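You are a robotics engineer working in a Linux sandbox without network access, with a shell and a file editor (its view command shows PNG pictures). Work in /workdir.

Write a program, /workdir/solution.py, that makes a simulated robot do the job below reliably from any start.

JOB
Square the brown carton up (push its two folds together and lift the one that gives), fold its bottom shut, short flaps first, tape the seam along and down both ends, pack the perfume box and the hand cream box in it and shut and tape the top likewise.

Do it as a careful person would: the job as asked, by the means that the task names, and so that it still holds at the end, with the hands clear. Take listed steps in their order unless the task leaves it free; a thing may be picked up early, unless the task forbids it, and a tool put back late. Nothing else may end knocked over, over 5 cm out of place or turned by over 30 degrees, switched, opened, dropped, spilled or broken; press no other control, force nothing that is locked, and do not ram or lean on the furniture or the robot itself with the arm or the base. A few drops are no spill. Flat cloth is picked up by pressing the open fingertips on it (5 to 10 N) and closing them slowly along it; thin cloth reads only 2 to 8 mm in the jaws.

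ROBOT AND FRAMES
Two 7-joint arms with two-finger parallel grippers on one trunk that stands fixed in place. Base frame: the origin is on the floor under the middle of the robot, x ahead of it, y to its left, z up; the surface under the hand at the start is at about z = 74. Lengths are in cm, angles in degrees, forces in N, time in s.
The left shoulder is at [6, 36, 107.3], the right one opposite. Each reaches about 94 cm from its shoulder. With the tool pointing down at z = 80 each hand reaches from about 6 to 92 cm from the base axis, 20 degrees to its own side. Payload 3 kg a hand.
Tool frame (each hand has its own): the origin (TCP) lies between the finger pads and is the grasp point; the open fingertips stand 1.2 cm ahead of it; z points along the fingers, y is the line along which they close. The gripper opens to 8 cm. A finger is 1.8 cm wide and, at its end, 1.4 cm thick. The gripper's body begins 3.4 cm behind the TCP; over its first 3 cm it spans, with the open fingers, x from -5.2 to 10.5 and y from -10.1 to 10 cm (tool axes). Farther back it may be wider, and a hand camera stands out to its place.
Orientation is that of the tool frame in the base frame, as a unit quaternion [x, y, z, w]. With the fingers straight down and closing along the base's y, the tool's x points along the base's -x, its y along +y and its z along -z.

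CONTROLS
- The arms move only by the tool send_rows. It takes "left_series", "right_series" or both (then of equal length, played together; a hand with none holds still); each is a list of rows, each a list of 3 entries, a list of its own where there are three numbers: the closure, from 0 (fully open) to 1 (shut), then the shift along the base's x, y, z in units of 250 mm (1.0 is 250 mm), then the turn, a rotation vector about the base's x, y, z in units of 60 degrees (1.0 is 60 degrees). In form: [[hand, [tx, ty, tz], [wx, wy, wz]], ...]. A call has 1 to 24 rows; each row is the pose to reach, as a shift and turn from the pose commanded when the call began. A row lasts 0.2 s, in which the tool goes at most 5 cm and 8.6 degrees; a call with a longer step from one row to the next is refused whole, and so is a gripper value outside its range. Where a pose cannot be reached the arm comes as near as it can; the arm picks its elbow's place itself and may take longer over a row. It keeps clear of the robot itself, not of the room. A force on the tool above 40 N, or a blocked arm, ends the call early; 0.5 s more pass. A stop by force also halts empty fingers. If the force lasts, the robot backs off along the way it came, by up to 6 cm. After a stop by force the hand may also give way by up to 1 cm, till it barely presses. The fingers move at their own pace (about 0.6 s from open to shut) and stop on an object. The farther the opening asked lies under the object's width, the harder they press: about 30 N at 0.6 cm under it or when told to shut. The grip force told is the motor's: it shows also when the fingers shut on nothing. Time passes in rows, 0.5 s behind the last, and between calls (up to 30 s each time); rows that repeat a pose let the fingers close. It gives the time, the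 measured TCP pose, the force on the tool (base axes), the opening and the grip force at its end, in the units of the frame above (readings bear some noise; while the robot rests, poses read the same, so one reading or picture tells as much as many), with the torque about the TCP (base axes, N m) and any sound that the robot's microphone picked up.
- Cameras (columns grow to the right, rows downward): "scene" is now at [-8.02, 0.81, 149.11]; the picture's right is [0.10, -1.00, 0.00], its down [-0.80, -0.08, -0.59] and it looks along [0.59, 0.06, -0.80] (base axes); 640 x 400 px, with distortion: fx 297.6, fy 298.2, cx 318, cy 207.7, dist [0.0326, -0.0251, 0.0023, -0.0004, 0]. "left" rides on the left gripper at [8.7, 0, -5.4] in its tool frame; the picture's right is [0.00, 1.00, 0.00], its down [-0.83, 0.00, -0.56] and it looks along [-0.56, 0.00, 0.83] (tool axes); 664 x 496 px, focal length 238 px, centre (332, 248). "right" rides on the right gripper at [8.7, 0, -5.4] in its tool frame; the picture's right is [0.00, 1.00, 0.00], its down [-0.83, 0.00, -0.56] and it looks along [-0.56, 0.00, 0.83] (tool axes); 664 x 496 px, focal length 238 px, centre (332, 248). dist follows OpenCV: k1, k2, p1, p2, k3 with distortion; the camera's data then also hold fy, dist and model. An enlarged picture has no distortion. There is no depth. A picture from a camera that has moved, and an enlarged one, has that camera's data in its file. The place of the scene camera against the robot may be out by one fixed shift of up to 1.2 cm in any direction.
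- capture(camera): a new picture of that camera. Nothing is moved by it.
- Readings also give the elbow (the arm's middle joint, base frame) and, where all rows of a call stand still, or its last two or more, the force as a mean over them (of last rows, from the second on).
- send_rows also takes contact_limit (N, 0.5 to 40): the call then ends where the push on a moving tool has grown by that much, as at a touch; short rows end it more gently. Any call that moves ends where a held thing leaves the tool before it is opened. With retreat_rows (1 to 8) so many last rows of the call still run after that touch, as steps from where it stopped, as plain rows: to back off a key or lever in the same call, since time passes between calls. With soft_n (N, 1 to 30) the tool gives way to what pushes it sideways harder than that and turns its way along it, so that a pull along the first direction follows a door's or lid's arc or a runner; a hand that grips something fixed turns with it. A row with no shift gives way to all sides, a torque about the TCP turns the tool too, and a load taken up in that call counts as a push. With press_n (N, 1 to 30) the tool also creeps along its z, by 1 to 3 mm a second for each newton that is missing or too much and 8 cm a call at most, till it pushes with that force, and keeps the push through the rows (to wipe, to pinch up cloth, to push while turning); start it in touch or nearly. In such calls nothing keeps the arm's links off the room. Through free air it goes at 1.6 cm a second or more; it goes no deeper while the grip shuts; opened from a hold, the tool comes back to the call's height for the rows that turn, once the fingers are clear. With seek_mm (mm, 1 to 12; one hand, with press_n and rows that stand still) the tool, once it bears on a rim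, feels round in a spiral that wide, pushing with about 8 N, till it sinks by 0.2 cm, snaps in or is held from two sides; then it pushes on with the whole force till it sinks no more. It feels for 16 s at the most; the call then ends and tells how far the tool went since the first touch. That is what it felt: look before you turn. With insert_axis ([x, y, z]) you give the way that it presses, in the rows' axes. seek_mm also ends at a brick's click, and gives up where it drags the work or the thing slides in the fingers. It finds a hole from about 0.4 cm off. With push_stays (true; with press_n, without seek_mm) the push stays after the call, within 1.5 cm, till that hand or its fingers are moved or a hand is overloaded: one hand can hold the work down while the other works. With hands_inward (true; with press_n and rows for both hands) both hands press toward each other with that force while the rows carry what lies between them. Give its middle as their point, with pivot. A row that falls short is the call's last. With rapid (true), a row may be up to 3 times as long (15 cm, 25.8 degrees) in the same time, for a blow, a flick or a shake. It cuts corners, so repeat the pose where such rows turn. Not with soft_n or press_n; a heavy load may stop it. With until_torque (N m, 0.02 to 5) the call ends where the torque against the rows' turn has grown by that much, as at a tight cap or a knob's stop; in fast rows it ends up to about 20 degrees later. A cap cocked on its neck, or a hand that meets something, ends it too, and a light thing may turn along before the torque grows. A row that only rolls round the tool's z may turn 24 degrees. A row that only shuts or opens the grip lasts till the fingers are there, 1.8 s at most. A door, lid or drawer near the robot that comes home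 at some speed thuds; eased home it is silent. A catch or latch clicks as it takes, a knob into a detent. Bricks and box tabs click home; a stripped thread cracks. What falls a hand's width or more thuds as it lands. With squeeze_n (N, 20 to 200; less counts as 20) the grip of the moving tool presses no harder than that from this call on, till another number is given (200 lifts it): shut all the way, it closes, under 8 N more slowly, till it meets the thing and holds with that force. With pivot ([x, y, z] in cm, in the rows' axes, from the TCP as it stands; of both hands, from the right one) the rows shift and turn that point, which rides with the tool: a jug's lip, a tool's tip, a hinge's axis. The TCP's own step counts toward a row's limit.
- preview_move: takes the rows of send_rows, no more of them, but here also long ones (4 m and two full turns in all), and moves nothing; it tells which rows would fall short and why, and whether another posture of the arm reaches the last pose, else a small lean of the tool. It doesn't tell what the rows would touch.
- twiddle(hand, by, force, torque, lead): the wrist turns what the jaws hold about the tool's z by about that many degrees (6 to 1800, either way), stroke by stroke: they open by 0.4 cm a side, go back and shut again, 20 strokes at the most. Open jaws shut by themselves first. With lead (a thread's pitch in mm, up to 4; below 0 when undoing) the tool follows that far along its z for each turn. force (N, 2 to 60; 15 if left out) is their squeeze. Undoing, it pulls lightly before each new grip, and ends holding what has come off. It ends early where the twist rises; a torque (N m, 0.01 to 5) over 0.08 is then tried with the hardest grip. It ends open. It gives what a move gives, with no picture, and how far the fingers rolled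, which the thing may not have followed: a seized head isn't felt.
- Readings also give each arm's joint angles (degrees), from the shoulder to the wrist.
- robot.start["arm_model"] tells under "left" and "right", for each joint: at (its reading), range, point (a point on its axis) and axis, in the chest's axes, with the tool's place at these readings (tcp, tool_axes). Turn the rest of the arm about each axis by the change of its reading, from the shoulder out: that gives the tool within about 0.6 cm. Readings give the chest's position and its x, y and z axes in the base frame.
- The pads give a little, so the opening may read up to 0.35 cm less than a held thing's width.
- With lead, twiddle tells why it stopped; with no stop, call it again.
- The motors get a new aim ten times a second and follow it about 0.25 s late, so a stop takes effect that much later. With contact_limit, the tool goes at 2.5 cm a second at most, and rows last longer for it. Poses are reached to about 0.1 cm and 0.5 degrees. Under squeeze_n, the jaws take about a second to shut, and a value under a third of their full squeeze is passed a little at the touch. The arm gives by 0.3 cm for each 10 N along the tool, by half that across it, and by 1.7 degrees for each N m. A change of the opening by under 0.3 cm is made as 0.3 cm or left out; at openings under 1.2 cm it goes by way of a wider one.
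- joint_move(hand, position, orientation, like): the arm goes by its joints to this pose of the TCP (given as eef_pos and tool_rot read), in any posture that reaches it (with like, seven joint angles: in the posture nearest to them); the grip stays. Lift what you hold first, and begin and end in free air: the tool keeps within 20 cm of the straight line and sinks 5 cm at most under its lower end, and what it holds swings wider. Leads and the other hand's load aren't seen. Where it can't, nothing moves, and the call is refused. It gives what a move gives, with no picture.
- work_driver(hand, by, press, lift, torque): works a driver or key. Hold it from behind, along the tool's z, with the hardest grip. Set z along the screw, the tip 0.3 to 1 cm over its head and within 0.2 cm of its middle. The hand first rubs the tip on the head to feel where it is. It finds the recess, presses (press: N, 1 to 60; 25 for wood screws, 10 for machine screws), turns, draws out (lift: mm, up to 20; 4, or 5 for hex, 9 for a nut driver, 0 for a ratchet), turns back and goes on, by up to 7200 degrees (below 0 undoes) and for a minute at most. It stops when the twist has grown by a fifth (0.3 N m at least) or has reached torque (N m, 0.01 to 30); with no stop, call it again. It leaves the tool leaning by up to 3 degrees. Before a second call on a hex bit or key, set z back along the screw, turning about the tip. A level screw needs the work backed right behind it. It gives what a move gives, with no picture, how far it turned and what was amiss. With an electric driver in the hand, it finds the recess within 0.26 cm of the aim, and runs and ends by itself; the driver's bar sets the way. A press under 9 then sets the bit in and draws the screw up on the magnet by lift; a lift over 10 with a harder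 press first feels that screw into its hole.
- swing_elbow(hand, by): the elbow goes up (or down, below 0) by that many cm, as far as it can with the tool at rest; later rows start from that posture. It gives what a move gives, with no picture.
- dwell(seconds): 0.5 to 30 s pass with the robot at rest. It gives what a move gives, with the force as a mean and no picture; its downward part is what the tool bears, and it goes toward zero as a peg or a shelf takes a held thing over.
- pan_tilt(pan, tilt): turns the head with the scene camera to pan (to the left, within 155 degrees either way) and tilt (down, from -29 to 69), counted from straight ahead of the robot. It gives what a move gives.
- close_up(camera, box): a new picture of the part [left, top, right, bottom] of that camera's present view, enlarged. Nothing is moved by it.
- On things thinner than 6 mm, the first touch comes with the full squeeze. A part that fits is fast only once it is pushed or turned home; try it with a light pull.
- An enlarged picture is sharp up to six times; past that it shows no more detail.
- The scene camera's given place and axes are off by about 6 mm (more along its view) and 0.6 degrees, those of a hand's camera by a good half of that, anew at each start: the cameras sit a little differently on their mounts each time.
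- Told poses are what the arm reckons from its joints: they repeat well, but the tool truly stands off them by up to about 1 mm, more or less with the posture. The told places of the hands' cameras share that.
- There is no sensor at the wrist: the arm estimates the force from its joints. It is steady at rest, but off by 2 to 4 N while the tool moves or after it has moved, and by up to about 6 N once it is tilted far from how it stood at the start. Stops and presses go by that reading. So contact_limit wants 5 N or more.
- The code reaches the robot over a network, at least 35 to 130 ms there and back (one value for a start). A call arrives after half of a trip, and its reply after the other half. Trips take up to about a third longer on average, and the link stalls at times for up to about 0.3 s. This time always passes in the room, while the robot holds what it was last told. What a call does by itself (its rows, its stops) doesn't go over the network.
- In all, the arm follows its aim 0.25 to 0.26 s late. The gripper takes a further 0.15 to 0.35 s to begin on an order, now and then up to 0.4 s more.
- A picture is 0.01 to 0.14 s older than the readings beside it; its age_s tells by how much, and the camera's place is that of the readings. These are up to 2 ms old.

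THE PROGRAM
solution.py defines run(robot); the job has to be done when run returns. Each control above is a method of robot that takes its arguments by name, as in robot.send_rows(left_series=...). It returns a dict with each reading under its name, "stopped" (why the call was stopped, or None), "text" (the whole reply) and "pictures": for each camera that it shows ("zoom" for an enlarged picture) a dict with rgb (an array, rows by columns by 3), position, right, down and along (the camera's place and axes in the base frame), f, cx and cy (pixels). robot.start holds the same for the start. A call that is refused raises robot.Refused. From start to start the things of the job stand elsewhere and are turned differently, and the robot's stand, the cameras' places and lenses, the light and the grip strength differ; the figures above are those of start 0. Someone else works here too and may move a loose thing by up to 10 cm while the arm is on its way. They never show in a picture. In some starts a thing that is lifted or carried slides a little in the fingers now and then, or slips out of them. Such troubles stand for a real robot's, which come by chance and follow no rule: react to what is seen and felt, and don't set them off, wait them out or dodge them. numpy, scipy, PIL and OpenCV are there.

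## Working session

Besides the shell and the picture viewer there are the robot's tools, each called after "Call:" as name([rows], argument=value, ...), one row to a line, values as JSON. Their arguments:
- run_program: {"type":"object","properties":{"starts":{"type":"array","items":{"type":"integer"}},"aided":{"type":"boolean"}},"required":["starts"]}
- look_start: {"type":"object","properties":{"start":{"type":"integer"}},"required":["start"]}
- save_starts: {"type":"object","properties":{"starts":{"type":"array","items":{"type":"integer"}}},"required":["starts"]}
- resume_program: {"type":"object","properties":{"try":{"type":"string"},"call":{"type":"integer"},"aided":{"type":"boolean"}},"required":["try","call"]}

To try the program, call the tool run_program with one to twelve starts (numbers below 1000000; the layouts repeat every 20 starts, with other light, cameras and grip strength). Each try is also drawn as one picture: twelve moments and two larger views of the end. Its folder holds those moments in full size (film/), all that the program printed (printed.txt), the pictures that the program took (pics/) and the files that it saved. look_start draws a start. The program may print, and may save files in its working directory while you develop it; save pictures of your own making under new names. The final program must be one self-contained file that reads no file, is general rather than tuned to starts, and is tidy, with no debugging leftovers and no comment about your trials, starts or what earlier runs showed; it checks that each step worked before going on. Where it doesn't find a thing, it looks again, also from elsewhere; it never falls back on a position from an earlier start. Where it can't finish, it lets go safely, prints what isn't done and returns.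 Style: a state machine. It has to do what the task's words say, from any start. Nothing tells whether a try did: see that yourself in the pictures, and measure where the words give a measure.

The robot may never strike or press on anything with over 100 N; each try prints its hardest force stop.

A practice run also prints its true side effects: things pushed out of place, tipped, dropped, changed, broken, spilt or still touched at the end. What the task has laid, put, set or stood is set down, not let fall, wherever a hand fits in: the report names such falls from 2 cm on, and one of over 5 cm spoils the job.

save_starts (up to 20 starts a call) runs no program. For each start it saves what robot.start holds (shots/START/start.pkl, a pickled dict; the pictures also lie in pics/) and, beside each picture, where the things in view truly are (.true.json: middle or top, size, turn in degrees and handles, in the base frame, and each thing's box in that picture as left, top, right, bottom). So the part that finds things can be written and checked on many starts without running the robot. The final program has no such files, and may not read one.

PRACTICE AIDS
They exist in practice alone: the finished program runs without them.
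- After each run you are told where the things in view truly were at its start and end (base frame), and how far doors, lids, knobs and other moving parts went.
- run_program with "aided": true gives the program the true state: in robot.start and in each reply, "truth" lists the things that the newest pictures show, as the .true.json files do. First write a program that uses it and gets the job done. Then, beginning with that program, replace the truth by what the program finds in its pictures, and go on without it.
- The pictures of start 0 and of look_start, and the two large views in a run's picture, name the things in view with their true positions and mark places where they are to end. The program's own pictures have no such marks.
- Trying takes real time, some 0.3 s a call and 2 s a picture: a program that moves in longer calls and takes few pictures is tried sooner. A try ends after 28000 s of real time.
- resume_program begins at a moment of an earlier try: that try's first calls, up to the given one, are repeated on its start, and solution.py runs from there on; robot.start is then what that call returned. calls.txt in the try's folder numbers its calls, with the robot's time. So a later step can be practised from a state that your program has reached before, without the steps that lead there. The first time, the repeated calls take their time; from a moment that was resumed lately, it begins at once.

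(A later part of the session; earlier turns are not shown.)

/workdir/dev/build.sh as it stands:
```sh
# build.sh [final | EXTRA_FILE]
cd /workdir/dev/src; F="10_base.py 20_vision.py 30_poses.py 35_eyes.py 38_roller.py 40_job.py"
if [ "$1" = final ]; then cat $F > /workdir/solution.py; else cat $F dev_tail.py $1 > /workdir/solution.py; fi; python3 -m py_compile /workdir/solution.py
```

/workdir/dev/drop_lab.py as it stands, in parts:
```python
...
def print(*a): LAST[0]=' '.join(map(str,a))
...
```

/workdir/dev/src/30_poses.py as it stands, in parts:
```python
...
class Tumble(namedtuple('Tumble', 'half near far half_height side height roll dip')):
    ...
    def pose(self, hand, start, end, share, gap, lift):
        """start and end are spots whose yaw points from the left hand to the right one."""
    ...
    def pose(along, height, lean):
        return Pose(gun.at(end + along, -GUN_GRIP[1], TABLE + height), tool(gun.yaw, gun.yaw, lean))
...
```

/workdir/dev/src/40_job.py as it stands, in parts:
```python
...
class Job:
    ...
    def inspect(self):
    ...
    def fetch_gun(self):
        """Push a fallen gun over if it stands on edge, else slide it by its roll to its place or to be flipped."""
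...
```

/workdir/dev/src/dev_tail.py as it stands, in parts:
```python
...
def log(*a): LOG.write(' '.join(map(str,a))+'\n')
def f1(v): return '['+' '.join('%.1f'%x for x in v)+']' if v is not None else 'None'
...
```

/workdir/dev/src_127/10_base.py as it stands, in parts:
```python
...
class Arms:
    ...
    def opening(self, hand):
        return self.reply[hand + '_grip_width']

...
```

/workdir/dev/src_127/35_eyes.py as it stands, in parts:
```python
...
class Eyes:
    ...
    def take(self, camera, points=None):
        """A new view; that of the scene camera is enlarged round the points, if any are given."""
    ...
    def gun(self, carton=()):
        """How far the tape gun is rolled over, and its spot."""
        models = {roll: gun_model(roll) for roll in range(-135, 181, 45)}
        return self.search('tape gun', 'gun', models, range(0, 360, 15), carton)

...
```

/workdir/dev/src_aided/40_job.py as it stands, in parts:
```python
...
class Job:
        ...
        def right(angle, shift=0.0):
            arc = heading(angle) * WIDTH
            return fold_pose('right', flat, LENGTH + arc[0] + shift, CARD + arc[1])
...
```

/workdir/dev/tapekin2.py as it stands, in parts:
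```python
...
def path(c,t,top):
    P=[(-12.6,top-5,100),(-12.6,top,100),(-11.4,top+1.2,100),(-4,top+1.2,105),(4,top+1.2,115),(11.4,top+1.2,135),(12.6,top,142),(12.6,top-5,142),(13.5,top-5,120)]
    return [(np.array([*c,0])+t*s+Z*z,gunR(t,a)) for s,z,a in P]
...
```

Call:
run_program(starts=[420,421,422,424,426,427,428,429], aided=false)

```text
start 420: the program ran to its end; ended at 717 s after 335 calls; force stops 0; side effects: none; picture: runs/135_start420/film.png
truly, at the start (base frame, cm): brown carton middle [46.0, -15.2, 74.2], turned -63.0 degrees; perfume box middle [50.8, 27.9, 76.4], turned -173.0 degrees; brown carton inside top [42.2, -17.1, 81.8], turned -63.0 degrees; hand cream box middle [52.7, 16.1, 76.2], turned -169.0 degrees; brown carton back bottom flap middle [45.0, -32.5, 75.1], turned to 0.0 degrees (shut 90.0, open 0.0); brown carton back wall middle [52.7, -28.6, 75.1], turned to 178.0 degrees (shut 90.0, open 0.0); brown carton back top flap middle [60.4, -24.7, 75.1], turned to 0.0 degrees (shut 90.0, open 0.0); brown carton front bottom flap middle [38.3, -19.1, 74.2], turned to 0.0 degrees (shut 90.0, open 0.0); wooden tray middle [51.7, 22.0, 74.6], turned -81.0 degrees; brown carton left bottom flap middle [37.0, -15.7, 74.8], turned to 0.0 degrees (shut 90.0, open 0.0); brown carton left wall middle [44.4, -12.0, 74.8], turned to 2.0 degrees (shut 90.0, open 0.0); brown carton front top flap middle [53.7, -11.3, 74.2], turned to 0.0 degrees (shut 90.0, open 0.0); brown carton left top flap middle [51.8, -8.3, 74.8], turned to 0.0 degrees (shut 90.0, open 0.0); red tape gun middle [52.4, -55.4, 76.9], turned 18.0 degrees
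truly, at the end (base frame, cm): brown carton middle [52.6, -5.9, 79.0], turned 24.0 degrees; red tape gun middle [52.9, -55.4, 76.9], turned 19.0 degrees; wooden tray middle [51.7, 22.0, 74.6], turned -81.0 degrees; brown carton left top flap middle [49.2, -15.7, 83.2], turned to 93.3 degrees (shut 90.0, open 0.0); brown carton back top flap middle [57.8, -16.2, 83.8], turned to 90.4 degrees (shut 90.0, open 0.0); brown carton left wall middle [45.8, -17.4, 79.0], turned to 88.4 degrees (shut 90.0, open 0.0); brown carton back wall middle [59.3, -19.7, 79.0], turned to 91.6 degrees (shut 90.0, open 0.0); brown carton front top flap middle [54.2, -9.3, 83.8], turned to 90.4 degrees (shut 90.0, open 0.0)
truly, parts that move: brown carton back bottom flap turns from 90 (shut) to 0 (open) degrees: 0 at the start, 0 to 90.5 on the way, 90 at the end; brown carton back wall turns from 90 (shut) to 0 (open) degrees: 178 at the start, 47.6 to 178 on the way, 91.6 at the end; brown carton back top flap turns from 90 (shut) to 0 (open) degrees: 0 at the start, -94.4 to 90.4 on the way, 90.4 at the end; brown carton front bottom flap turns from 90 (shut) to 0 (open) degrees: 0 at the start, 0 to 90.5 on the way, 90 at the end; brown carton left bottom flap turns from 90 (shut) to 0 (open) degrees: 0 at the start, 0 to 156.6 on the way, 90.7 at the end; brown carton left wall turns from 90 (shut) to 0 (open) degrees: 2 at the start, 2 to 132.4 on the way, 88.4 at the end; brown carton front top flap turns from 90 (shut) to 0 (open) degrees: 0 at the start, -93.5 to 90.4 on the way, 90.4 at the end; brown carton left top flap turns from 90 (shut) to 0 (open) degrees: 0 at the start, 0 to 156 on the way, 93.3 at the end
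return_gun: stopped in row 11 (right hand): the held thing left the tool; the commanded pose is now the measured one
The carton is packed and taped.

start 421: the program ran to its end; ended at 737 s after 343 calls; force stops 0; side effects: none; picture: runs/135_start421/film.png
truly, at the start (base frame, cm): brown carton middle [70.1, -10.1, 74.2], turned -70.0 degrees; perfume box middle [77.6, 17.5, 76.4], turned 36.0 degrees; brown carton inside top [66.1, -11.5, 81.8], turned -70.0 degrees; hand cream box middle [70.1, 26.9, 76.2], turned 41.0 degrees; brown carton back bottom flap middle [67.0, -27.1, 75.1], turned to 0.0 degrees (shut 90.0, open 0.0); brown carton front bottom flap middle [62.0, -13.0, 74.2], turned to 0.0 degrees (shut 90.0, open 0.0); brown carton left bottom flap middle [61.1, -9.5, 74.8], turned to 0.0 degrees (shut 90.0, open 0.0); brown carton back wall middle [75.1, -24.2, 75.1], turned to 178.0 degrees (shut 90.0, open 0.0); wooden tray middle [73.9, 22.2, 74.6], turned 129.0 degrees; brown carton left wall middle [68.9, -6.8, 74.8], turned to 2.0 degrees (shut 90.0, open 0.0); red tape gun middle [72.1, -49.6, 76.9], turned -13.0 degrees; brown carton back top flap middle [83.2, -21.3, 75.1], turned to 0.0 degrees (shut 90.0, open 0.0); brown carton front top flap middle [78.2, -7.2, 74.2], turned to 0.0 degrees (shut 90.0, open 0.0); brown carton left top flap middle [76.7, -4.0, 74.8], turned to 0.0 degrees (shut 90.0, open 0.0)
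truly, at the end (base frame, cm): brown carton middle [56.9, -8.3, 79.0], turned 17.0 degrees; brown carton left top flap middle [52.3, -17.7, 83.2], turned to 93.0 degrees (shut 90.0, open 0.0); brown carton back top flap middle [60.8, -19.2, 83.8], turned to 90.5 degrees (shut 90.0, open 0.0); brown carton left wall middle [48.7, -18.9, 79.0], turned to 88.1 degrees (shut 90.0, open 0.0); brown carton back wall middle [61.9, -22.9, 79.0], turned to 91.9 degrees (shut 90.0, open 0.0); brown carton front top flap middle [58.0, -12.0, 83.8], turned to 90.4 degrees (shut 90.0, open 0.0); red tape gun middle [72.3, -49.5, 76.9], turned -13.0 degrees
truly, parts that move: brown carton back bottom flap turns from 90 (shut) to 0 (open) degrees: 0 at the start, 0 to 90.4 on the way, 90 at the end; brown carton front bottom flap turns from 90 (shut) to 0 (open) degrees: 0 at the start, 0 to 90.4 on the way, 90 at the end; brown carton left bottom flap turns from 90 (shut) to 0 (open) degrees: 0 at the start, 0 to 155.8 on the way, 90.2 at the end; brown carton back wall turns from 90 (shut) to 0 (open) degrees: 178 at the start, 45 to 178 on the way, 91.9 at the end; brown carton left wall turns from 90 (shut) to 0 (open) degrees: 2 at the start, 2 to 135 on the way, 88.1 at the end; brown carton back top flap turns from 90 (shut) to 0 (open) degrees: 0 at the start, -95.1 to 90.5 on the way, 90.5 at the end; brown carton front top flap turns from 90 (shut) to 0 (open) degrees: 0 at the start, -93.2 to 90.4 on the way, 90.4 at the end; brown carton left top flap turns from 90 (shut) to 0 (open) degrees: 0 at the start, 0 to 155.6 on the way, 93 at the end
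The carton is packed and taped.

start 422: the program ran to its end; ended at 710 s after 326 calls; force stops 0; side effects: none; picture: runs/135_start422/film.png
truly, at the start (base frame, cm): brown carton middle [63.2, -15.4, 74.2], turned -79.0 degrees; perfume box middle [76.9, 11.3, 76.4], turned 52.0 degrees; brown carton inside top [59.1, -16.3, 81.8], turned -79.0 degrees; hand cream box middle [67.2, 18.4, 76.2], turned 56.0 degrees; brown carton back bottom flap middle [57.6, -31.8, 75.1], turned to 0.0 degrees (shut 90.0, open 0.0); brown carton front bottom flap middle [54.7, -17.1, 74.2], turned to 0.0 degrees (shut 90.0, open 0.0); brown carton left bottom flap middle [54.4, -13.6, 74.8], turned to 0.0 degrees (shut 90.0, open 0.0); brown carton back wall middle [66.1, -30.1, 75.1], turned to 178.0 degrees (shut 90.0, open 0.0); brown carton left wall middle [62.5, -12.0, 74.8], turned to 2.0 degrees (shut 90.0, open 0.0); wooden tray middle [72.1, 14.8, 74.6], turned 144.0 degrees; brown carton back top flap middle [74.6, -28.4, 75.1], turned to 0.0 degrees (shut 90.0, open 0.0); brown carton front top flap middle [71.6, -13.7, 74.2], turned to 0.0 degrees (shut 90.0, open 0.0); brown carton left top flap middle [70.6, -10.4, 74.8], turned to 0.0 degrees (shut 90.0, open 0.0); red tape gun middle [61.9, -55.1, 76.9], turned 17.0 degrees
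truly, at the end (base frame, cm): brown carton middle [52.0, -8.4, 79.0], turned 25.0 degrees; brown carton left top flap middle [48.6, -18.4, 83.2], turned to 93.8 degrees (shut 90.0, open 0.0); brown carton back top flap middle [57.0, -18.8, 83.8], turned to 90.5 degrees (shut 90.0, open 0.0); brown carton left wall middle [45.2, -20.1, 79.0], turned to 89.6 degrees (shut 90.0, open 0.0); red tape gun middle [62.3, -54.7, 76.9], turned 17.0 degrees; brown carton back wall middle [58.6, -22.3, 79.0], turned to 90.4 degrees (shut 90.0, open 0.0); brown carton front top flap middle [53.6, -11.8, 83.8], turned to 90.5 degrees (shut 90.0, open 0.0); brown carton right top flap middle [62.0, -12.2, 83.2], turned to 93.2 degrees (shut 90.0, open 0.0)
truly, parts that move: brown carton back bottom flap turns from 90 (shut) to 0 (open) degrees: 0 at the start, 0 to 90.6 on the way, 90 at the end; brown carton front bottom flap turns from 90 (shut) to 0 (open) degrees: 0 at the start, 0 to 90.6 on the way, 90 at the end; brown carton left bottom flap turns from 90 (shut) to 0 (open) degrees: 0 at the start, 0 to 154.7 on the way, 89.8 at the end; brown carton back wall turns from 90 (shut) to 0 (open) degrees: 178 at the start, 45 to 178 on the way, 90.4 at the end; brown carton left wall turns from 90 (shut) to 0 (open) degrees: 2 at the start, 2 to 135 on the way, 89.6 at the end; brown carton back top flap turns from 90 (shut) to 0 (open) degrees: 0 at the start, -94.6 to 90.5 on the way, 90.5 at the end; brown carton front top flap turns from 90 (shut) to 0 (open) degrees: 0 at the start, -93.9 to 90.5 on the way, 90.5 at the end; brown carton left top flap turns from 90 (shut) to 0 (open) degrees: 0 at the start, 0 to 156.5 on the way, 93.8 at the end
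The carton is packed and taped.

start 424: the program ran to its end; ended at 736 s after 342 calls; force stops 0; side effects: none; picture: runs/135_start424/film.png
truly, at the start (base frame, cm): brown carton middle [58.4, -10.5, 74.2], turned 43.0 degrees; perfume box middle [55.7, 18.7, 76.4], turned -45.0 degrees; brown carton inside top [61.3, -13.6, 81.8], turned 43.0 degrees; hand cream box middle [63.9, 27.5, 76.2], turned -40.0 degrees; brown carton left bottom flap middle [61.4, -19.0, 74.8], turned to 0.0 degrees (shut 90.0, open 0.0); wooden tray middle [59.8, 23.1, 74.6], turned 47.0 degrees; brown carton front bottom flap middle [64.3, -16.9, 74.2], turned to 0.0 degrees (shut 90.0, open 0.0); red tape gun middle [60.6, -45.3, 76.9], turned -4.0 degrees; brown carton left wall middle [55.8, -12.9, 74.8], turned to 2.0 degrees (shut 90.0, open 0.0); brown carton back top flap middle [63.5, 6.0, 75.1], turned to 0.0 degrees (shut 90.0, open 0.0); brown carton right top flap middle [66.4, 8.1, 74.4], turned to -0.0 degrees (shut 90.0, open 0.0); brown carton left top flap middle [50.2, -6.9, 74.8], turned to 0.0 degrees (shut 90.0, open 0.0); brown carton back bottom flap middle [75.3, -6.7, 75.1], turned to 0.0 degrees (shut 90.0, open 0.0); brown carton front top flap middle [52.5, -4.2, 74.2], turned to 0.0 degrees (shut 90.0, open 0.0); brown carton back wall middle [69.4, -0.4, 75.1], turned to 178.0 degrees (shut 90.0, open 0.0); carton leaflet middle [100.9, -18.5, 87.3], turned -99.0 degrees
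truly, at the end (base frame, cm): brown carton middle [52.3, -6.2, 79.0], turned 25.0 degrees; red tape gun middle [60.6, -45.7, 76.9], turned -5.0 degrees; wooden tray middle [59.8, 23.1, 74.6], turned 47.0 degrees; brown carton left top flap middle [49.0, -16.3, 83.1], turned to 94.8 degrees (shut 90.0, open 0.0); brown carton back top flap middle [57.4, -16.6, 83.8], turned to 90.4 degrees (shut 90.0, open 0.0); brown carton left wall middle [45.5, -17.9, 79.0], turned to 89.2 degrees (shut 90.0, open 0.0); brown carton back wall middle [59.0, -20.1, 79.0], turned to 90.8 degrees (shut 90.0, open 0.0); brown carton front top flap middle [53.9, -9.7, 83.8], turned to 90.5 degrees (shut 90.0, open 0.0)
truly, parts that move: brown carton left bottom flap turns from 90 (shut) to 0 (open) degrees: 0 at the start, 0 to 155.1 on the way, 89.9 at the end; brown carton front bottom flap turns from 90 (shut) to 0 (open) degrees: 0 at the start, 0 to 90.5 on the way, 90 at the end; brown carton left wall turns from 90 (shut) to 0 (open) degrees: 2 at the start, 2 to 132.8 on the way, 89.2 at the end; brown carton back top flap turns from 90 (shut) to 0 (open) degrees: 0 at the start, -93.1 to 90.5 on the way, 90.4 at the end; brown carton right top flap turns from 90 (shut) to 0 (open) degrees: -0 at the start, -0.1 to 153.3 on the way, 91.9 at the end; brown carton left top flap turns from 90 (shut) to 0 (open) degrees: 0 at the start, 0 to 158.2 on the way, 94.8 at the end; brown carton back bottom flap turns from 90 (shut) to 0 (open) degrees: 0 at the start, 0 to 90.6 on the way, 90 at the end; brown carton front top flap turns from 90 (shut) to 0 (open) degrees: 0 at the start, -93.9 to 90.6 on the way, 90.5 at the end
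The carton is packed and taped.

start 426: the program ran to its end; ended at 679 s after 318 calls; force stops 0; side effects: none; picture: runs/135_start426/film.png
truly, at the start (base frame, cm): brown carton middle [46.7, -8.9, 74.2], turned -107.0 degrees; perfume box middle [54.6, 26.5, 76.4], turned 114.0 degrees; brown carton inside top [42.6, -7.6, 81.8], turned -107.0 degrees; hand cream box middle [43.8, 21.2, 76.2], turned 119.0 degrees; wooden tray middle [49.2, 23.9, 74.6], turned -154.0 degrees; brown carton back top flap middle [50.5, -25.7, 75.1], turned to 0.0 degrees (shut 90.0, open 0.0); brown carton back wall middle [42.2, -23.2, 75.1], turned to 178.0 degrees (shut 90.0, open 0.0); brown carton front top flap middle [54.9, -11.4, 74.2], turned to 0.0 degrees (shut 90.0, open 0.0); brown carton left top flap middle [55.6, -8.0, 74.8], turned to 0.0 degrees (shut 90.0, open 0.0); brown carton left wall middle [47.7, -5.5, 74.8], turned to 2.0 degrees (shut 90.0, open 0.0); brown carton back bottom flap middle [34.0, -20.7, 75.1], turned to 0.0 degrees (shut 90.0, open 0.0); brown carton front bottom flap middle [38.4, -6.3, 74.2], turned to 0.0 degrees (shut 90.0, open 0.0); brown carton left bottom flap middle [39.8, -3.1, 74.8], turned to 0.0 degrees (shut 90.0, open 0.0); red tape gun middle [50.7, -50.9, 76.9], turned -3.0 degrees; carton leaflet middle [90.4, -25.0, 87.3], turned -84.0 degrees
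truly, at the end (base frame, cm): brown carton middle [52.6, -6.0, 79.0], turned 25.0 degrees; red tape gun middle [51.4, -51.0, 76.9], turned -4.0 degrees; wooden tray middle [49.2, 23.9, 74.6], turned -154.0 degrees; brown carton left top flap middle [49.3, -16.0, 83.2], turned to 93.2 degrees (shut 90.0, open 0.0); brown carton back top flap middle [57.7, -16.3, 83.8], turned to 90.5 degrees (shut 90.0, open 0.0); brown carton left wall middle [45.8, -17.7, 79.0], turned to 89.0 degrees (shut 90.0, open 0.0); brown carton back wall middle [59.3, -19.8, 79.0], turned to 91.0 degrees (shut 90.0, open 0.0); brown carton front top flap middle [54.2, -9.4, 83.8], turned to 90.5 degrees (shut 90.0, open 0.0)
truly, parts that move: brown carton back top flap turns from 90 (shut) to 0 (open) degrees: 0 at the start, -94.5 to 90.5 on the way, 90.5 at the end; brown carton back wall turns from 90 (shut) to 0 (open) degrees: 178 at the start, 46.6 to 178 on the way, 91 at the end; brown carton front top flap turns from 90 (shut) to 0 (open) degrees: 0 at the start, -94.3 to 90.5 on the way, 90.5 at the end; brown carton left top flap turns from 90 (shut) to 0 (open) degrees: 0 at the start, 0 to 155.5 on the way, 93.2 at the end; brown carton left wall turns from 90 (shut) to 0 (open) degrees: 2 at the start, 2 to 133.4 on the way, 89 at the end; brown carton back bottom flap turns from 90 (shut) to 0 (open) degrees: 0 at the start, 0 to 90.6 on the way, 90.1 at the end; brown carton front bottom flap turns from 90 (shut) to 0 (open) degrees: 0 at the start, 0 to 90.5 on the way, 90.1 at the end; brown carton left bottom flap turns from 90 (shut) to 0 (open) degrees: 0 at the start, 0 to 155.4 on the way, 90.2 at the end
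The carton is packed and taped.

start 427: the program ran to its end; ended at 683 s after 319 calls; force stops 0; side effects: none; picture: runs/135_start427/film.png
truly, at the start (base frame, cm): brown carton middle [63.8, 1.6, 74.2], turned -88.0 degrees; perfume box middle [56.4, 26.3, 76.4], turned -55.0 degrees; brown carton inside top [59.6, 1.4, 81.8], turned -88.0 degrees; hand cream box middle [66.0, 33.7, 76.2], turned -50.0 degrees; wooden tray middle [61.2, 30.0, 74.6], turned 38.0 degrees; brown carton back bottom flap middle [55.8, -13.8, 75.1], turned to 0.0 degrees (shut 90.0, open 0.0); brown carton back wall middle [64.4, -13.4, 75.1], turned to 178.0 degrees (shut 90.0, open 0.0); brown carton left bottom flap middle [55.4, 4.8, 74.8], turned to 0.0 degrees (shut 90.0, open 0.0); brown carton front bottom flap middle [55.2, 1.2, 74.2], turned to 0.0 degrees (shut 90.0, open 0.0); brown carton left wall middle [63.7, 5.1, 74.8], turned to 2.0 degrees (shut 90.0, open 0.0); brown carton back top flap middle [73.1, -13.0, 75.1], turned to 0.0 degrees (shut 90.0, open 0.0); brown carton left top flap middle [71.9, 5.4, 74.8], turned to 0.0 degrees (shut 90.0, open 0.0); brown carton front top flap middle [72.4, 1.9, 74.2], turned to 0.0 degrees (shut 90.0, open 0.0); red tape gun middle [62.6, -42.0, 76.9], turned 0.0 degrees
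truly, at the end (base frame, cm): brown carton middle [52.9, -4.8, 79.0], turned 25.0 degrees; red tape gun middle [62.9, -42.1, 76.9], turned 1.0 degrees; wooden tray middle [61.2, 30.0, 74.6], turned 38.0 degrees; brown carton left top flap middle [49.3, -15.1, 83.2], turned to 93.2 degrees (shut 90.0, open 0.0); brown carton back top flap middle [57.3, -15.5, 83.8], turned to 90.4 degrees (shut 90.0, open 0.0); brown carton left wall middle [45.8, -16.6, 79.0], turned to 92.2 degrees (shut 90.0, open 0.0); brown carton back wall middle [58.9, -18.9, 79.0], turned to 87.8 degrees (shut 90.0, open 0.0); brown carton front top flap middle [54.6, -8.2, 83.8], turned to 90.4 degrees (shut 90.0, open 0.0)
truly, parts that move: brown carton back bottom flap turns from 90 (shut) to 0 (open) degrees: 0 at the start, 0 to 90.4 on the way, 90 at the end; brown carton back wall turns from 90 (shut) to 0 (open) degrees: 178 at the start, 45 to 178 on the way, 87.8 at the end; brown carton left bottom flap turns from 90 (shut) to 0 (open) degrees: 0 at the start, 0 to 155.8 on the way, 90.3 at the end; brown carton front bottom flap turns from 90 (shut) to 0 (open) degrees: 0 at the start, 0 to 90.4 on the way, 90 at the end; brown carton left wall turns from 90 (shut) to 0 (open) degrees: 2 at the start, 2 to 135 on the way, 92.2 at the end; brown carton back top flap turns from 90 (shut) to 0 (open) degrees: 0 at the start, -93.8 to 90.4 on the way, 90.4 at the end; brown carton left top flap turns from 90 (shut) to 0 (open) degrees: 0 at the start, 0 to 155.7 on the way, 93.2 at the end; brown carton front top flap turns from 90 (shut) to 0 (open) degrees: 0 at the start, -94.8 to 90.4 on the way, 90.4 at the end
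The carton is packed and taped.

start 428: the program ran to its end; ended at 754 s after 377 calls; force stops 1, the hardest at 40 N; side effects: none; picture: runs/135_start428/film.png
truly, at the start (base frame, cm): brown carton middle [52.7, -3.2, 74.2], turned -118.0 degrees; perfume box middle [60.3, 23.0, 76.4], turned 21.0 degrees; brown carton inside top [48.9, -1.3, 81.8], turned -118.0 degrees; hand cream box middle [55.5, 34.0, 76.2], turned 26.0 degrees; brown carton back top flap middle [53.4, -20.5, 75.1], turned to 0.0 degrees (shut 90.0, open 0.0); brown carton front top flap middle [60.3, -7.2, 74.2], turned to 0.0 degrees (shut 90.0, open 0.0); brown carton left top flap middle [61.6, -3.9, 74.8], turned to 0.0 degrees (shut 90.0, open 0.0); wooden tray middle [57.9, 28.5, 74.6], turned 113.0 degrees; carton leaflet middle [91.6, -15.7, 87.3], turned -90.0 degrees; brown carton back wall middle [45.8, -16.5, 75.1], turned to 178.0 degrees (shut 90.0, open 0.0); brown carton left wall middle [54.3, -0.1, 74.8], turned to 2.0 degrees (shut 90.0, open 0.0); brown carton back bottom flap middle [38.1, -12.5, 75.1], turned to 0.0 degrees (shut 90.0, open 0.0); brown carton left bottom flap middle [47.0, 3.7, 74.8], turned to 0.0 degrees (shut 90.0, open 0.0); brown carton front bottom flap middle [45.0, 0.8, 74.2], turned to 0.0 degrees (shut 90.0, open 0.0); red tape gun middle [49.8, -47.3, 76.9], turned 0.0 degrees
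truly, at the end (base frame, cm): brown carton middle [52.6, -2.9, 86.4], turned -155.0 degrees; perfume box middle [60.3, 23.0, 76.4], turned 21.0 degrees; brown carton inside top [55.8, -9.9, 90.6], turned -155.0 degrees; hand cream box middle [55.5, 34.0, 76.2], turned 26.0 degrees; red tape gun middle [46.8, -48.7, 76.9], turned -66.0 degrees; brown carton back bottom flap middle [57.6, -14.3, 93.7], turned to 50.3 degrees (shut 90.0, open 0.0); brown carton front bottom flap middle [53.8, -5.6, 93.7], turned to 50.2 degrees (shut 90.0, open 0.0); brown carton right bottom flap middle [49.0, -13.2, 90.5], turned to 94.3 degrees (shut 90.0, open 0.0); brown carton right wall middle [45.6, -14.7, 86.4], turned to 88.7 degrees (shut 90.0, open 0.0); wooden tray middle [57.9, 28.5, 74.6], turned 113.0 degrees; brown carton back wall middle [58.8, -17.0, 86.4], turned to 91.3 degrees (shut 90.0, open 0.0); brown carton left bottom flap middle [62.3, -6.7, 90.6], turned to 92.9 degrees (shut 90.0, open 0.0); brown carton right top flap middle [45.6, -14.7, 78.2], turned to -0.0 degrees (shut 90.0, open 0.0); brown carton front top flap middle [52.6, -3.0, 77.8], turned to 0.4 degrees (shut 90.0, open 0.0); brown carton left wall middle [65.8, -5.2, 86.4], turned to 88.7 degrees (shut 90.0, open 0.0); brown carton back top flap middle [58.8, -16.9, 77.8], turned to 0.8 degrees (shut 90.0, open 0.0)
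truly, parts that move: brown carton back top flap turns from 90 (shut) to 0 (open) degrees: 0 at the start, 0 to 0.9 on the way, 0.8 at the end; brown carton front top flap turns from 90 (shut) to 0 (open) degrees: 0 at the start, 0 to 0.6 on the way, 0.4 at the end; brown carton left top flap turns from 90 (shut) to 0 (open) degrees: 0 at the start, 0 to 0 on the way, 0 at the end; brown carton back wall turns from 90 (shut) to 0 (open) degrees: 178 at the start, 47.5 to 178 on the way, 91.3 at the end; brown carton left wall turns from 90 (shut) to 0 (open) degrees: 2 at the start, 2 to 132.5 on the way, 88.7 at the end; brown carton back bottom flap turns from 90 (shut) to 0 (open) degrees: 0 at the start, 0 to 90.5 on the way, 50.3 at the end; brown carton left bottom flap turns from 90 (shut) to 0 (open) degrees: 0 at the start, 0 to 155.2 on the way, 92.9 at the end; brown carton front bottom flap turns from 90 (shut) to 0 (open) degrees: 0 at the start, 0 to 90.4 on the way, 50.2 at the end
take_gun: stopped in row 15 (right hand): the held thing left the tool; the commanded pose is now the measured one
fetch_gun: stopped in row 9 (right hand): the force on the tool passed its limit at 40 N (the readings are from after the stop); the commanded pose is now the measured one
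Not done: shut its bottom, tape its bottom, pack the perfume box, pack the hand cream box, shut its top, tape its top, put the tape gun back

start 429: the program ran to its end; ended at 695 s after 331 calls; force stops 0; side effects: none; picture: runs/135_start429/film.png
truly, at the start (base frame, cm): perfume box middle [58.0, 21.4, 76.4], turned 85.0 degrees; brown carton inside top [49.0, -11.3, 81.8], turned -25.0 degrees; hand cream box middle [46.0, 22.0, 76.2], turned 90.0 degrees; brown carton back bottom flap middle [60.7, -21.6, 75.1], turned to 0.0 degrees (shut 90.0, open 0.0); brown carton back wall middle [64.4, -13.7, 75.1], turned to 178.0 degrees (shut 90.0, open 0.0); wooden tray middle [52.0, 21.7, 74.6], turned 177.0 degrees; brown carton front bottom flap middle [47.1, -15.3, 74.2], turned to 0.0 degrees (shut 90.0, open 0.0); brown carton back top flap middle [68.0, -5.9, 75.1], turned to 0.0 degrees (shut 90.0, open 0.0); brown carton left bottom flap middle [44.1, -13.5, 74.8], turned to 0.0 degrees (shut 90.0, open 0.0); red tape gun middle [54.1, -50.5, 76.9], turned -11.0 degrees; brown carton left top flap middle [51.0, 1.5, 74.8], turned to 0.0 degrees (shut 90.0, open 0.0); brown carton front top flap middle [54.4, 0.4, 74.2], turned to 0.0 degrees (shut 90.0, open 0.0); brown carton left wall middle [47.6, -6.0, 74.8], turned to 2.0 degrees (shut 90.0, open 0.0)
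truly, at the end (base frame, cm): brown carton middle [52.8, -5.9, 79.0], turned 26.0 degrees; red tape gun middle [54.5, -50.4, 76.9], turned -11.0 degrees; wooden tray middle [52.0, 21.7, 74.6], turned 177.0 degrees; brown carton left top flap middle [49.6, -15.9, 83.2], turned to 93.0 degrees (shut 90.0, open 0.0); brown carton back top flap middle [58.0, -16.2, 83.8], turned to 90.4 degrees (shut 90.0, open 0.0); brown carton left wall middle [46.2, -17.6, 79.0], turned to 89.1 degrees (shut 90.0, open 0.0); brown carton back wall middle [59.7, -19.6, 79.0], turned to 90.9 degrees (shut 90.0, open 0.0); brown carton front top flap middle [54.5, -9.3, 83.8], turned to 90.5 degrees (shut 90.0, open 0.0)
truly, parts that move: brown carton back bottom flap turns from 90 (shut) to 0 (open) degrees: 0 at the start, 0 to 90.6 on the way, 90 at the end; brown carton back wall turns from 90 (shut) to 0 (open) degrees: 178 at the start, 45.6 to 178 on the way, 90.9 at the end; brown carton front bottom flap turns from 90 (shut) to 0 (open) degrees: 0 at the start, 0 to 90.5 on the way, 90 at the end; brown carton back top flap turns from 90 (shut) to 0 (open) degrees: 0 at the start, -95.6 to 90.5 on the way, 90.4 at the end; brown carton left bottom flap turns from 90 (shut) to 0 (open) degrees: 0 at the start, 0 to 155.3 on the way, 90.1 at the end; brown carton left top flap turns from 90 (shut) to 0 (open) degrees: 0 at the start, 0 to 155.3 on the way, 93 at the end; brown carton front top flap turns from 90 (shut) to 0 (open) degrees: 0 at the start, -93.5 to 90.5 on the way, 90.5 at the end; brown carton left wall turns from 90 (shut) to 0 (open) degrees: 2 at the start, 2 to 134.4 on the way, 89.1 at the end
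The carton is packed and taped.
```

```bash
cd /workdir && r=$(ls runs | tail -1 | cut -c1-3); bash dev/sum.sh $r
```

```text
135_start420 ppQUslcgTr!FFceboPkPkslcgTrc. grip ['35'] shares 0.00 1.00 1.00 1.00 0.22 0.20 0.00 1.00 1.00 1.00 maxerr  elbow 42
        #132 send_rows [] stopped in row 11 (right hand): the held thing left the tool; the commanded pose is now the measured one
135_start421 ppQUslcgCcgTrceboPkPkslcgCcgTrc. grip ['23'] shares 0.00 0.00 1.00 1.00 1.00 0.21 0.22 0.00 0.00 1.00 1.00 1.00 maxerr  elbow 38
        POSTURE #89 set_carton l J[-8,-35,22,148,13,56,4] E[-5,31,138] r J[7,-31,23,168,26,18,-12] E[-4,-34,138] False
        POSTURE #90 set_carton l J[-8,-35,22,148,13,56,4] E[-5,31,138] r J[23,-2,7,169,22,-12,-11] E[12,-32,139] False
        POSTURE #272 set_carton l J[-8,-35,22,148,12,55,5] E[-5,31,138] r J[11,-14,21,170,28,-2,-16] E[5,-33,140] False
135_start422 ppQUslcgTrceboPkPkslcgTrc. grip ['27'] shares 0.00 1.00 1.00 1.00 0.19 0.23 0.00 1.00 1.00 1.00 maxerr  elbow 40
135_start424 ppppQUslcgTrceboPkPkslcgTrc. grip ['42'] shares 0.00 1.00 1.00 1.00 0.21 0.23 0.00 1.00 1.00 1.00 maxerr  elbow 42
135_start426 ppQUslcgTrceboPkPkslcgTrc. grip ['34'] shares 0.00 1.00 1.00 1.00 0.17 0.18 0.00 1.00 1.00 1.00 maxerr  elbow 42
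135_start427 ppQUslcgTrceboPkPkslcgTrc. grip ['23'] shares 0.00 1.00 1.00 1.00 0.19 0.23 0.00 1.00 1.00 1.00 maxerr  elbow 43
135_start428 ppQUslcg!FFFFFFFFF!FFFFFFFFFFFFX. grip [] shares 0.00 maxerr  elbow 44
        #96 send_rows [] stopped in row 15 (right hand): the held thing left the tool; the commanded pose is now the measured one
        #217 send_rows [] stopped in row 9 (right hand): the force on the tool passed its limit at 40 N (the readings are from after the stop); the commanded pose is now the m
135_start429 pppQUslcgTrceboPkPkslcgTrc. grip ['37'] shares 0.00 1.00 1.00 1.00 0.20 0.21 0.00 1.00 1.00 1.00 maxerr  elbow 42
```

```bash
cd /workdir
awk '/STATE #9[0-9].*(recover)/{f=1} f' runs/135_start428/log.txt | grep -E "^    (gun |route|stroke)|stopped|TROUBLE|fetch_gun" | sed 's/ TRUE None//; s/([0-9.]*s)//; s/STATE //; s/ fetch_gun elbows.*//' | cut -c1-150 | tr '\n' ' ' | sed 's/ #\([0-9]*\) t=/\n#\1 t=/g; s/  */ /g' | cut -c1-260; grep "^    survey" runs/135_start428/log.txt | cut -c1-200; grep -n "def route" -A23 solution.py
```

```text
#106 t=196 gun 0 [43.7 -49.1 288.2] route 6: 44,-49,288 50,-47,330 50,-47,360 stroke right 6 cam -130..-58 lean -0 
#119 t=224 gun 0 [43.9 -49.1 287.0] route 6: 44,-49,287 50,-47,330 50,-47,360 stroke right 6 cam -130..-57 lean -0 
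#132 t=252 gun 0 [44.5 -48.9 282.8] route 6: 45,-49,283 50,-47,330 50,-47,360 stroke right 6 cam -130..-52 lean -0 
#145 t=280 gun 0 [45.7 -49.3 288.8] route 6: 46,-49,289 50,-47,330 50,-47,360 stroke right 6 cam -130..-58 lean -0 
#158 t=308 gun 0 [45.9 -49.3 289.8] route 6: 46,-49,290 50,-47,330 50,-47,360 stroke right 6 cam -130..-59 lean -0 
#171 t=336 gun 0 [46.0 -49.3 290.0] route 6: 46,-49,290 50,-47,330 50,-47,360 stroke right 6 cam -130..-60 lean -0 
#184 t=363 gun 0 [46.0 -49.3 289.8] route 6: 46,-49,290 50,-47,330 50,-47,360 stroke right 6 cam -130..-59 lean -0 
#197 t=391 gun 0 [46.1 -49.4 290.0] route 6: 46,-49,290 50,-47,330 50,-47,360 stroke right 6 cam -130..-60 lean -0 
#210 t=418 gun 0 [46.1 -49.2 290.5] route 6: 46,-49,290 50,-47,330 50,-47,360 stroke right 6 cam -130..-60 lean -0 #217 send_rows [] stopped in row 9 (right hand): the force on the tool passed its limit at 40 N (the readings are from after the stop); the comma
#227 t=447 gun 0 [46.2 -49.2 290.5] route 6: 46,-49,290 50,-47,330 50,-47,360 stroke right 6 cam -130..-60 lean -0 
#240 t=475 gun 0 [46.2 -49.2 290.5] route 6: 46,-49,290 50,-47,330 50,-47,360 stroke right 6 cam -130..-60 lean -0 
#253 t=502 gun 0 [46.2 -49.1 291.0] route 6: 46,-49,291 50,-47,330 50,-47,360 stroke right 6 cam -130..-61 lean -0 
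#266 t=530 gun 0 [46.4 -49.0 292.5] route 6: 46,-49,292 50,-47,330 50,-47,360 stroke right 6 cam -130..-62 lean -0 
#279 t=558 gun 0 [46.3 -49.0 292.5] route 6: 46,-49,292 50,-47,330 50,-47,360 stroke right 6 cam -130..-62 lean -0 
#292 t=585 gun 0 [46.5 -49.0 292.5] route 6: 46,-49,292 50,-47,330 50,-47,360 stroke right 6 cam -130..-62 lean -0 
#305 t=612 gun 0 [46.5 -49.0 292.5] route 6: 46,-49,292 50,-47,330 50,-47,360 stroke right 6 cam -130..-62 lean -0 
#318 t=639 gun 0 [46.6 -48.8 293.0] route 5: 47,-49,293 50,-47,346 50,-47,360 stroke right 5 cam -130..-62 lean -0 
#331 t=666 gun 0 [46.5 -48.7 293.5] route 5: 46,-49,294 50,-47,346 50,-47,360 stroke right 5 cam -130..-63 lean -0 
#344 t=693 gun 0 [46.5 -48.8 293.5] route 5: 46,-49,294 50,-47,346 50,-47,360 stroke right 5 cam -130..-63 lean -0 
#357 t=720 gun 0 [46.5 -48.7 293.8] route 5: 47,-49,294 50,-47,346 50,-47,360 stroke right 5 cam -130..-63 lean -0 
#370 t=747 
    survey edge 30.2 leaflet [83.0 -17.0 -0.0] goods ['[60.1 23.3 22.8]', '[55.6 34.5 26.2]'] gun [49.6 -47.2 0.5] flat [49.2 -9.6 242.0] shift [0.2 0.8 0.0]  (6.7s)
847:    def route(self, model, start, goal):
848-        """Spots through which a thing can be slid round the others, found by a wave that spreads from the goal."""
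849-        points, steps = np.vstack([solid[::5] for solid in model]), np.array([3, 3, 15])
850-        cells = np.stack(np.meshgrid(*(np.arange(-n, n + 1) for n in (15, 21, 16)), indexing='ij'), -1)
851-        goal = goal.facing(start.yaw, 360)
852-        spots = cells * steps + goal
853-        turned = np.array([points @ turn(Z, yaw).T for yaw in spots[0, 0, :, 2]])
854-        room = self.clearance(turned + (spots * [1, 1, 0] + Z * TABLE)[..., None, :])
855-        room = np.minimum(room, spots[..., 0] - self.edge - 8)
856-        toll = 1 + 0.1 * np.linalg.norm(cells, axis=-1) + 3 * np.maximum(3 - room, 0) ** 2
857-        cost = np.where(cells.any(-1), np.inf, 0)
858-        for _ in range(50):
859-            cost = np.minimum(cost, toll + minimum_filter(cost, 3))
860-        route, cell = [start], np.rint((np.array(start) - goal) / steps)
861-        while cell.any():
862-            around = np.abs(cells - cell).max(-1) <= 1
863-            if not np.isfinite(cost[around]).any():
864-                raise Trouble('there is no way back across the table')
865-            cell = cells[around][cost[around].argmin()]
866-            route.append(Spot(*(cell * steps + goal)))
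867-        return route if len(route) > 1 else [start, goal]
868-
869-    def stroke(self, route, point):
870-        """The hand that can follow a point of a thing farthest along its route, and its poses.
```

View /workdir/runs/135_start428/film.png

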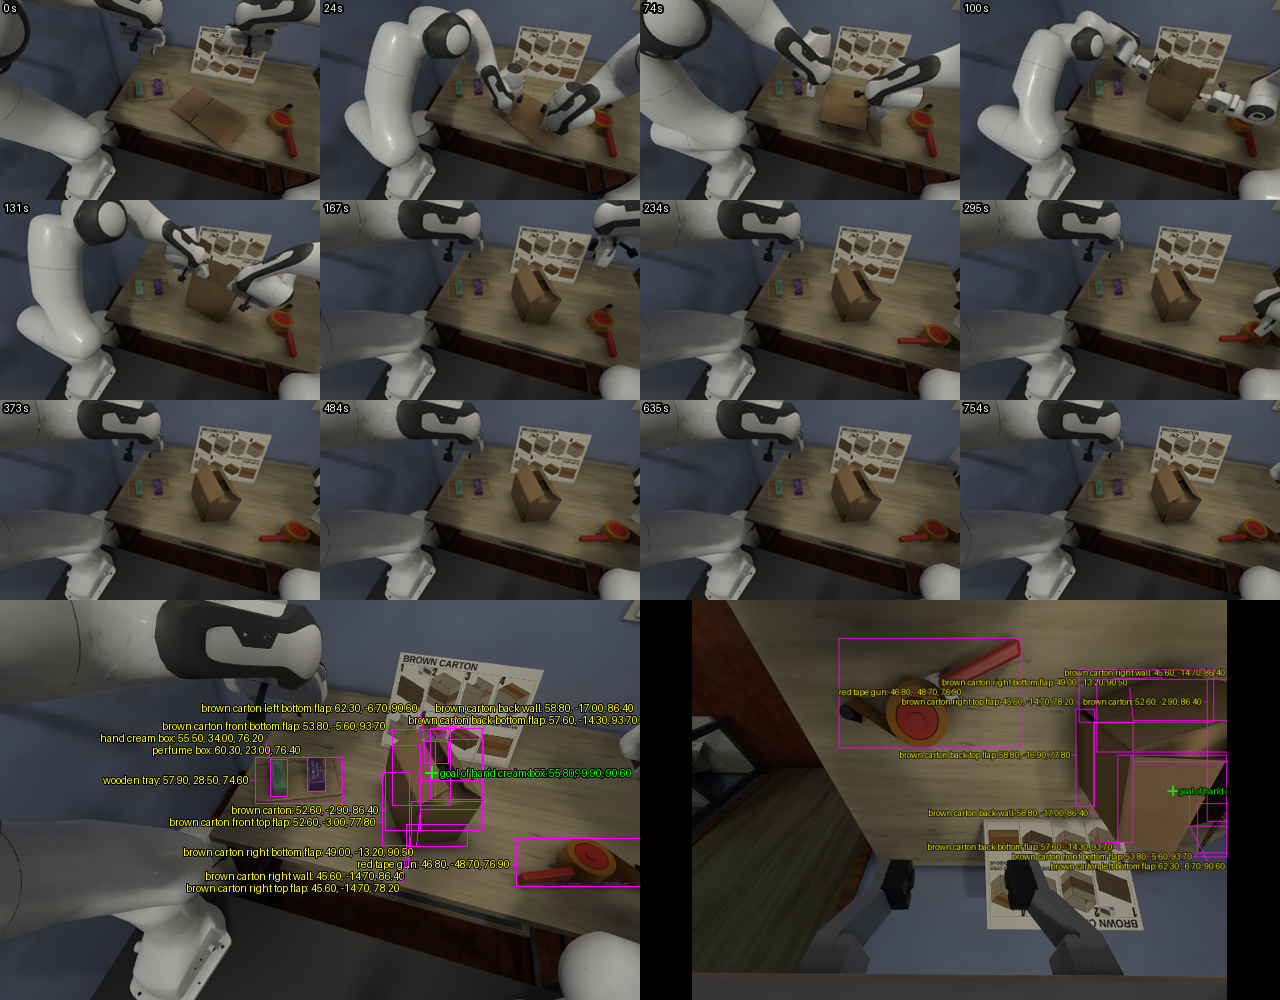

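```bash
cd /workdir
cat > dev/stroke_lab.py <<'E'
RESUME='/workdir/runs/135_start428/S106_fetch_gun.st'
def prepare(job,state):
    a=job.arms; old=a.send
    def send(rows,options):
        try: return old(rows,options)
        finally:
            r=a.reply; log('  SEND',len(rows.get('right',[])),options,f1(a.pose('right').p),'z%.2f'%a.pose('right').p[2],'F',f1(r['right_wrist_force']),'T',r['right_ft_torque'],'w',a.opening('right'),'J',[round(v) for v in r['right_joint angles']],' / '.join(l for l in r['text'].split('\n') if not re.match(r'(left|right)_|time|chest|head|right joints',l))[:250])
            if 'press_n' in options: job.eyes.take('right')
    a.send=send
    job.fetch_gun(); a.send=old; job.inspect(); job.eyes.gun(job.solids); raise SystemExit
E
bash dev/build.sh /workdir/dev/stroke_lab.py
```

```text
(no output)
```

Call:
resume_program(try="135_start428", call=106)

```text
start 428: the program ran to its end; ended at 226 s after 18 calls; force stops 0; side effects: none; picture: runs/136_start428/film.png
truly, at the start (base frame, cm): brown carton middle [52.7, -3.2, 74.2], turned -118.0 degrees; perfume box middle [60.3, 23.0, 76.4], turned 21.0 degrees; brown carton inside top [48.9, -1.3, 81.8], turned -118.0 degrees; hand cream box middle [55.5, 34.0, 76.2], turned 26.0 degrees; brown carton back top flap middle [53.4, -20.5, 75.1], turned to 0.0 degrees (shut 90.0, open 0.0); brown carton front top flap middle [60.3, -7.2, 74.2], turned to 0.0 degrees (shut 90.0, open 0.0); brown carton left top flap middle [61.6, -3.9, 74.8], turned to 0.0 degrees (shut 90.0, open 0.0); wooden tray middle [57.9, 28.5, 74.6], turned 113.0 degrees; carton leaflet middle [91.6, -15.7, 87.3], turned -90.0 degrees; brown carton back wall middle [45.8,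 -16.5, 75.1], turned to 178.0 degrees (shut 90.0, open 0.0); brown carton left wall middle [54.3, -0.1, 74.8], turned to 2.0 degrees (shut 90.0, open 0.0); brown carton back bottom flap middle [38.1, -12.5, 75.1], turned to 0.0 degrees (shut 90.0, open 0.0); brown carton left bottom flap middle [47.0, 3.7, 74.8], turned to 0.0 degrees (shut 90.0, open 0.0); brown carton front bottom flap middle [45.0, 0.8, 74.2], turned to 0.0 degrees (shut 90.0, open 0.0); red tape gun middle [49.8, -47.3, 76.9], turned 0.0 degrees
truly, at the end (base frame, cm): brown carton middle [52.6, -2.9, 86.4], turned -155.0 degrees; perfume box middle [60.3, 23.0, 76.4], turned 21.0 degrees; brown carton inside top [55.8, -9.9, 90.6], turned -155.0 degrees; hand cream box middle [55.5, 34.0, 76.2], turned 26.0 degrees; red tape gun middle [44.4, -49.1, 76.9], turned -75.0 degrees; brown carton back bottom flap middle [57.6, -14.3, 93.7], turned to 50.3 degrees (shut 90.0, open 0.0); brown carton front bottom flap middle [53.8, -5.6, 93.7], turned to 50.2 degrees (shut 90.0, open 0.0); brown carton right bottom flap middle [49.0, -13.2, 90.5], turned to 94.3 degrees (shut 90.0, open 0.0); brown carton right wall middle [45.6, -14.7, 86.4], turned to 88.7 degrees (shut 90.0, open 0.0); wooden tray middle [57.9, 28.5, 74.6], turned 113.0 degrees; brown carton back wall middle [58.8, -17.0, 86.4], turned to 91.3 degrees (shut 90.0, open 0.0); brown carton left bottom flap middle [62.3, -6.7, 90.6], turned to 92.9 degrees (shut 90.0, open 0.0); brown carton right top flap middle [45.6, -14.7, 78.2], turned to -0.0 degrees (shut 90.0, open 0.0); brown carton front top flap middle [52.6, -3.0, 77.8], turned to 0.4 degrees (shut 90.0, open 0.0); brown carton left wall middle [65.8, -5.2, 86.4], turned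 to 88.7 degrees (shut 90.0, open 0.0); brown carton back top flap middle [58.8, -16.9, 77.8], turned to 0.8 degrees (shut 90.0, open 0.0)
truly, parts that move: brown carton back top flap turns from 90 (shut) to 0 (open) degrees: 0 at the start, 0 to 0.9 on the way, 0.8 at the end; brown carton front top flap turns from 90 (shut) to 0 (open) degrees: 0 at the start, 0 to 0.6 on the way, 0.4 at the end; brown carton left top flap turns from 90 (shut) to 0 (open) degrees: 0 at the start, 0 to 0 on the way, 0 at the end; brown carton back wall turns from 90 (shut) to 0 (open) degrees: 178 at the start, 47.5 to 178 on the way, 91.3 at the end; brown carton left wall turns from 90 (shut) to 0 (open) degrees: 2 at the start, 2 to 132.5 on the way, 88.7 at the end; brown carton back bottom flap turns from 90 (shut) to 0 (open) degrees: 0 at the start, 0 to 90.5 on the way, 50.3 at the end; brown carton left bottom flap turns from 90 (shut) to 0 (open) degrees: 0 at the start, 0 to 155.2 on the way, 92.9 at the end; brown carton front bottom flap turns from 90 (shut) to 0 (open) degrees: 0 at the start, 0 to 90.4 on the way, 50.2 at the end
```

```bash
cd /workdir && d=$(ls -d runs/* | tail -1); echo $d; cut -c1-330 $d/log.txt; python3 - $d <<'E'
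import sys,glob,cv2,numpy as np,os
f=sorted(glob.glob(sys.argv[1]+'/pics/*right.png'),key=lambda f:int(os.path.basename(f).split('_')[0])); print([os.path.basename(x) for x in f])
ims=[cv2.imread(x)[120:480,130:530] for x in f[1:3]]
cv2.imwrite('/workdir/dev/a.png',(255*(np.hstack(ims)/255.)**.6).astype('uint8'))
E
```

```text
runs/136_start428
    gun 0 [43.7 -49.1 288.2] TRUE None (5.1s)
    route 6: 44,-49,288 50,-47,330 50,-47,360 (0.6s)
    stroke right 6 cam -130..-58 lean -0 (0.6s)
  SEND 11 {} [45.5 -52.2 92.4] z92.39 F [0.3 0.3 2.3] T [-0.06, -0.09, 0.08] w 4.84 J [-12, -6, -10, 150, -2, 36, -71] 
  SEND 21 {'contact_limit': 12} [45.6 -52.2 82.4] z82.40 F [-0.3 2.2 4.5] T [-0.05, -0.21, -0.04] w 4.84 J [-13, 11, -9, 151, 5, 19, -76] 
  SEND 15 {'press_n': 7} [45.6 -52.3 81.3] z81.35 F [-0.4 0.1 3.1] T [0.15, -0.21, 0.09] w 4.84 J [-13, 13, -8, 150, 6, 17, -77] 
  SEND 16 {'press_n': 7} [53.3 -46.4 80.3] z80.35 F [0.2 1.6 5.9] T [-0.08, 0.06, 0.08] w 4.82 J [-22, 20, 8, 140, -8, 20, -128] 
    carton ('bottom up', 92, 50) [55.8 -9.8 205.5] planned [55.8 -9.9 205.0]   (0.3s)
    gun 0 [44.2 -48.9 285.5] TRUE None (4.8s)
['130_right.png', '133_right.png', '138_right.png', '141_right.png', '147_right.png', '150_right.png']
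```

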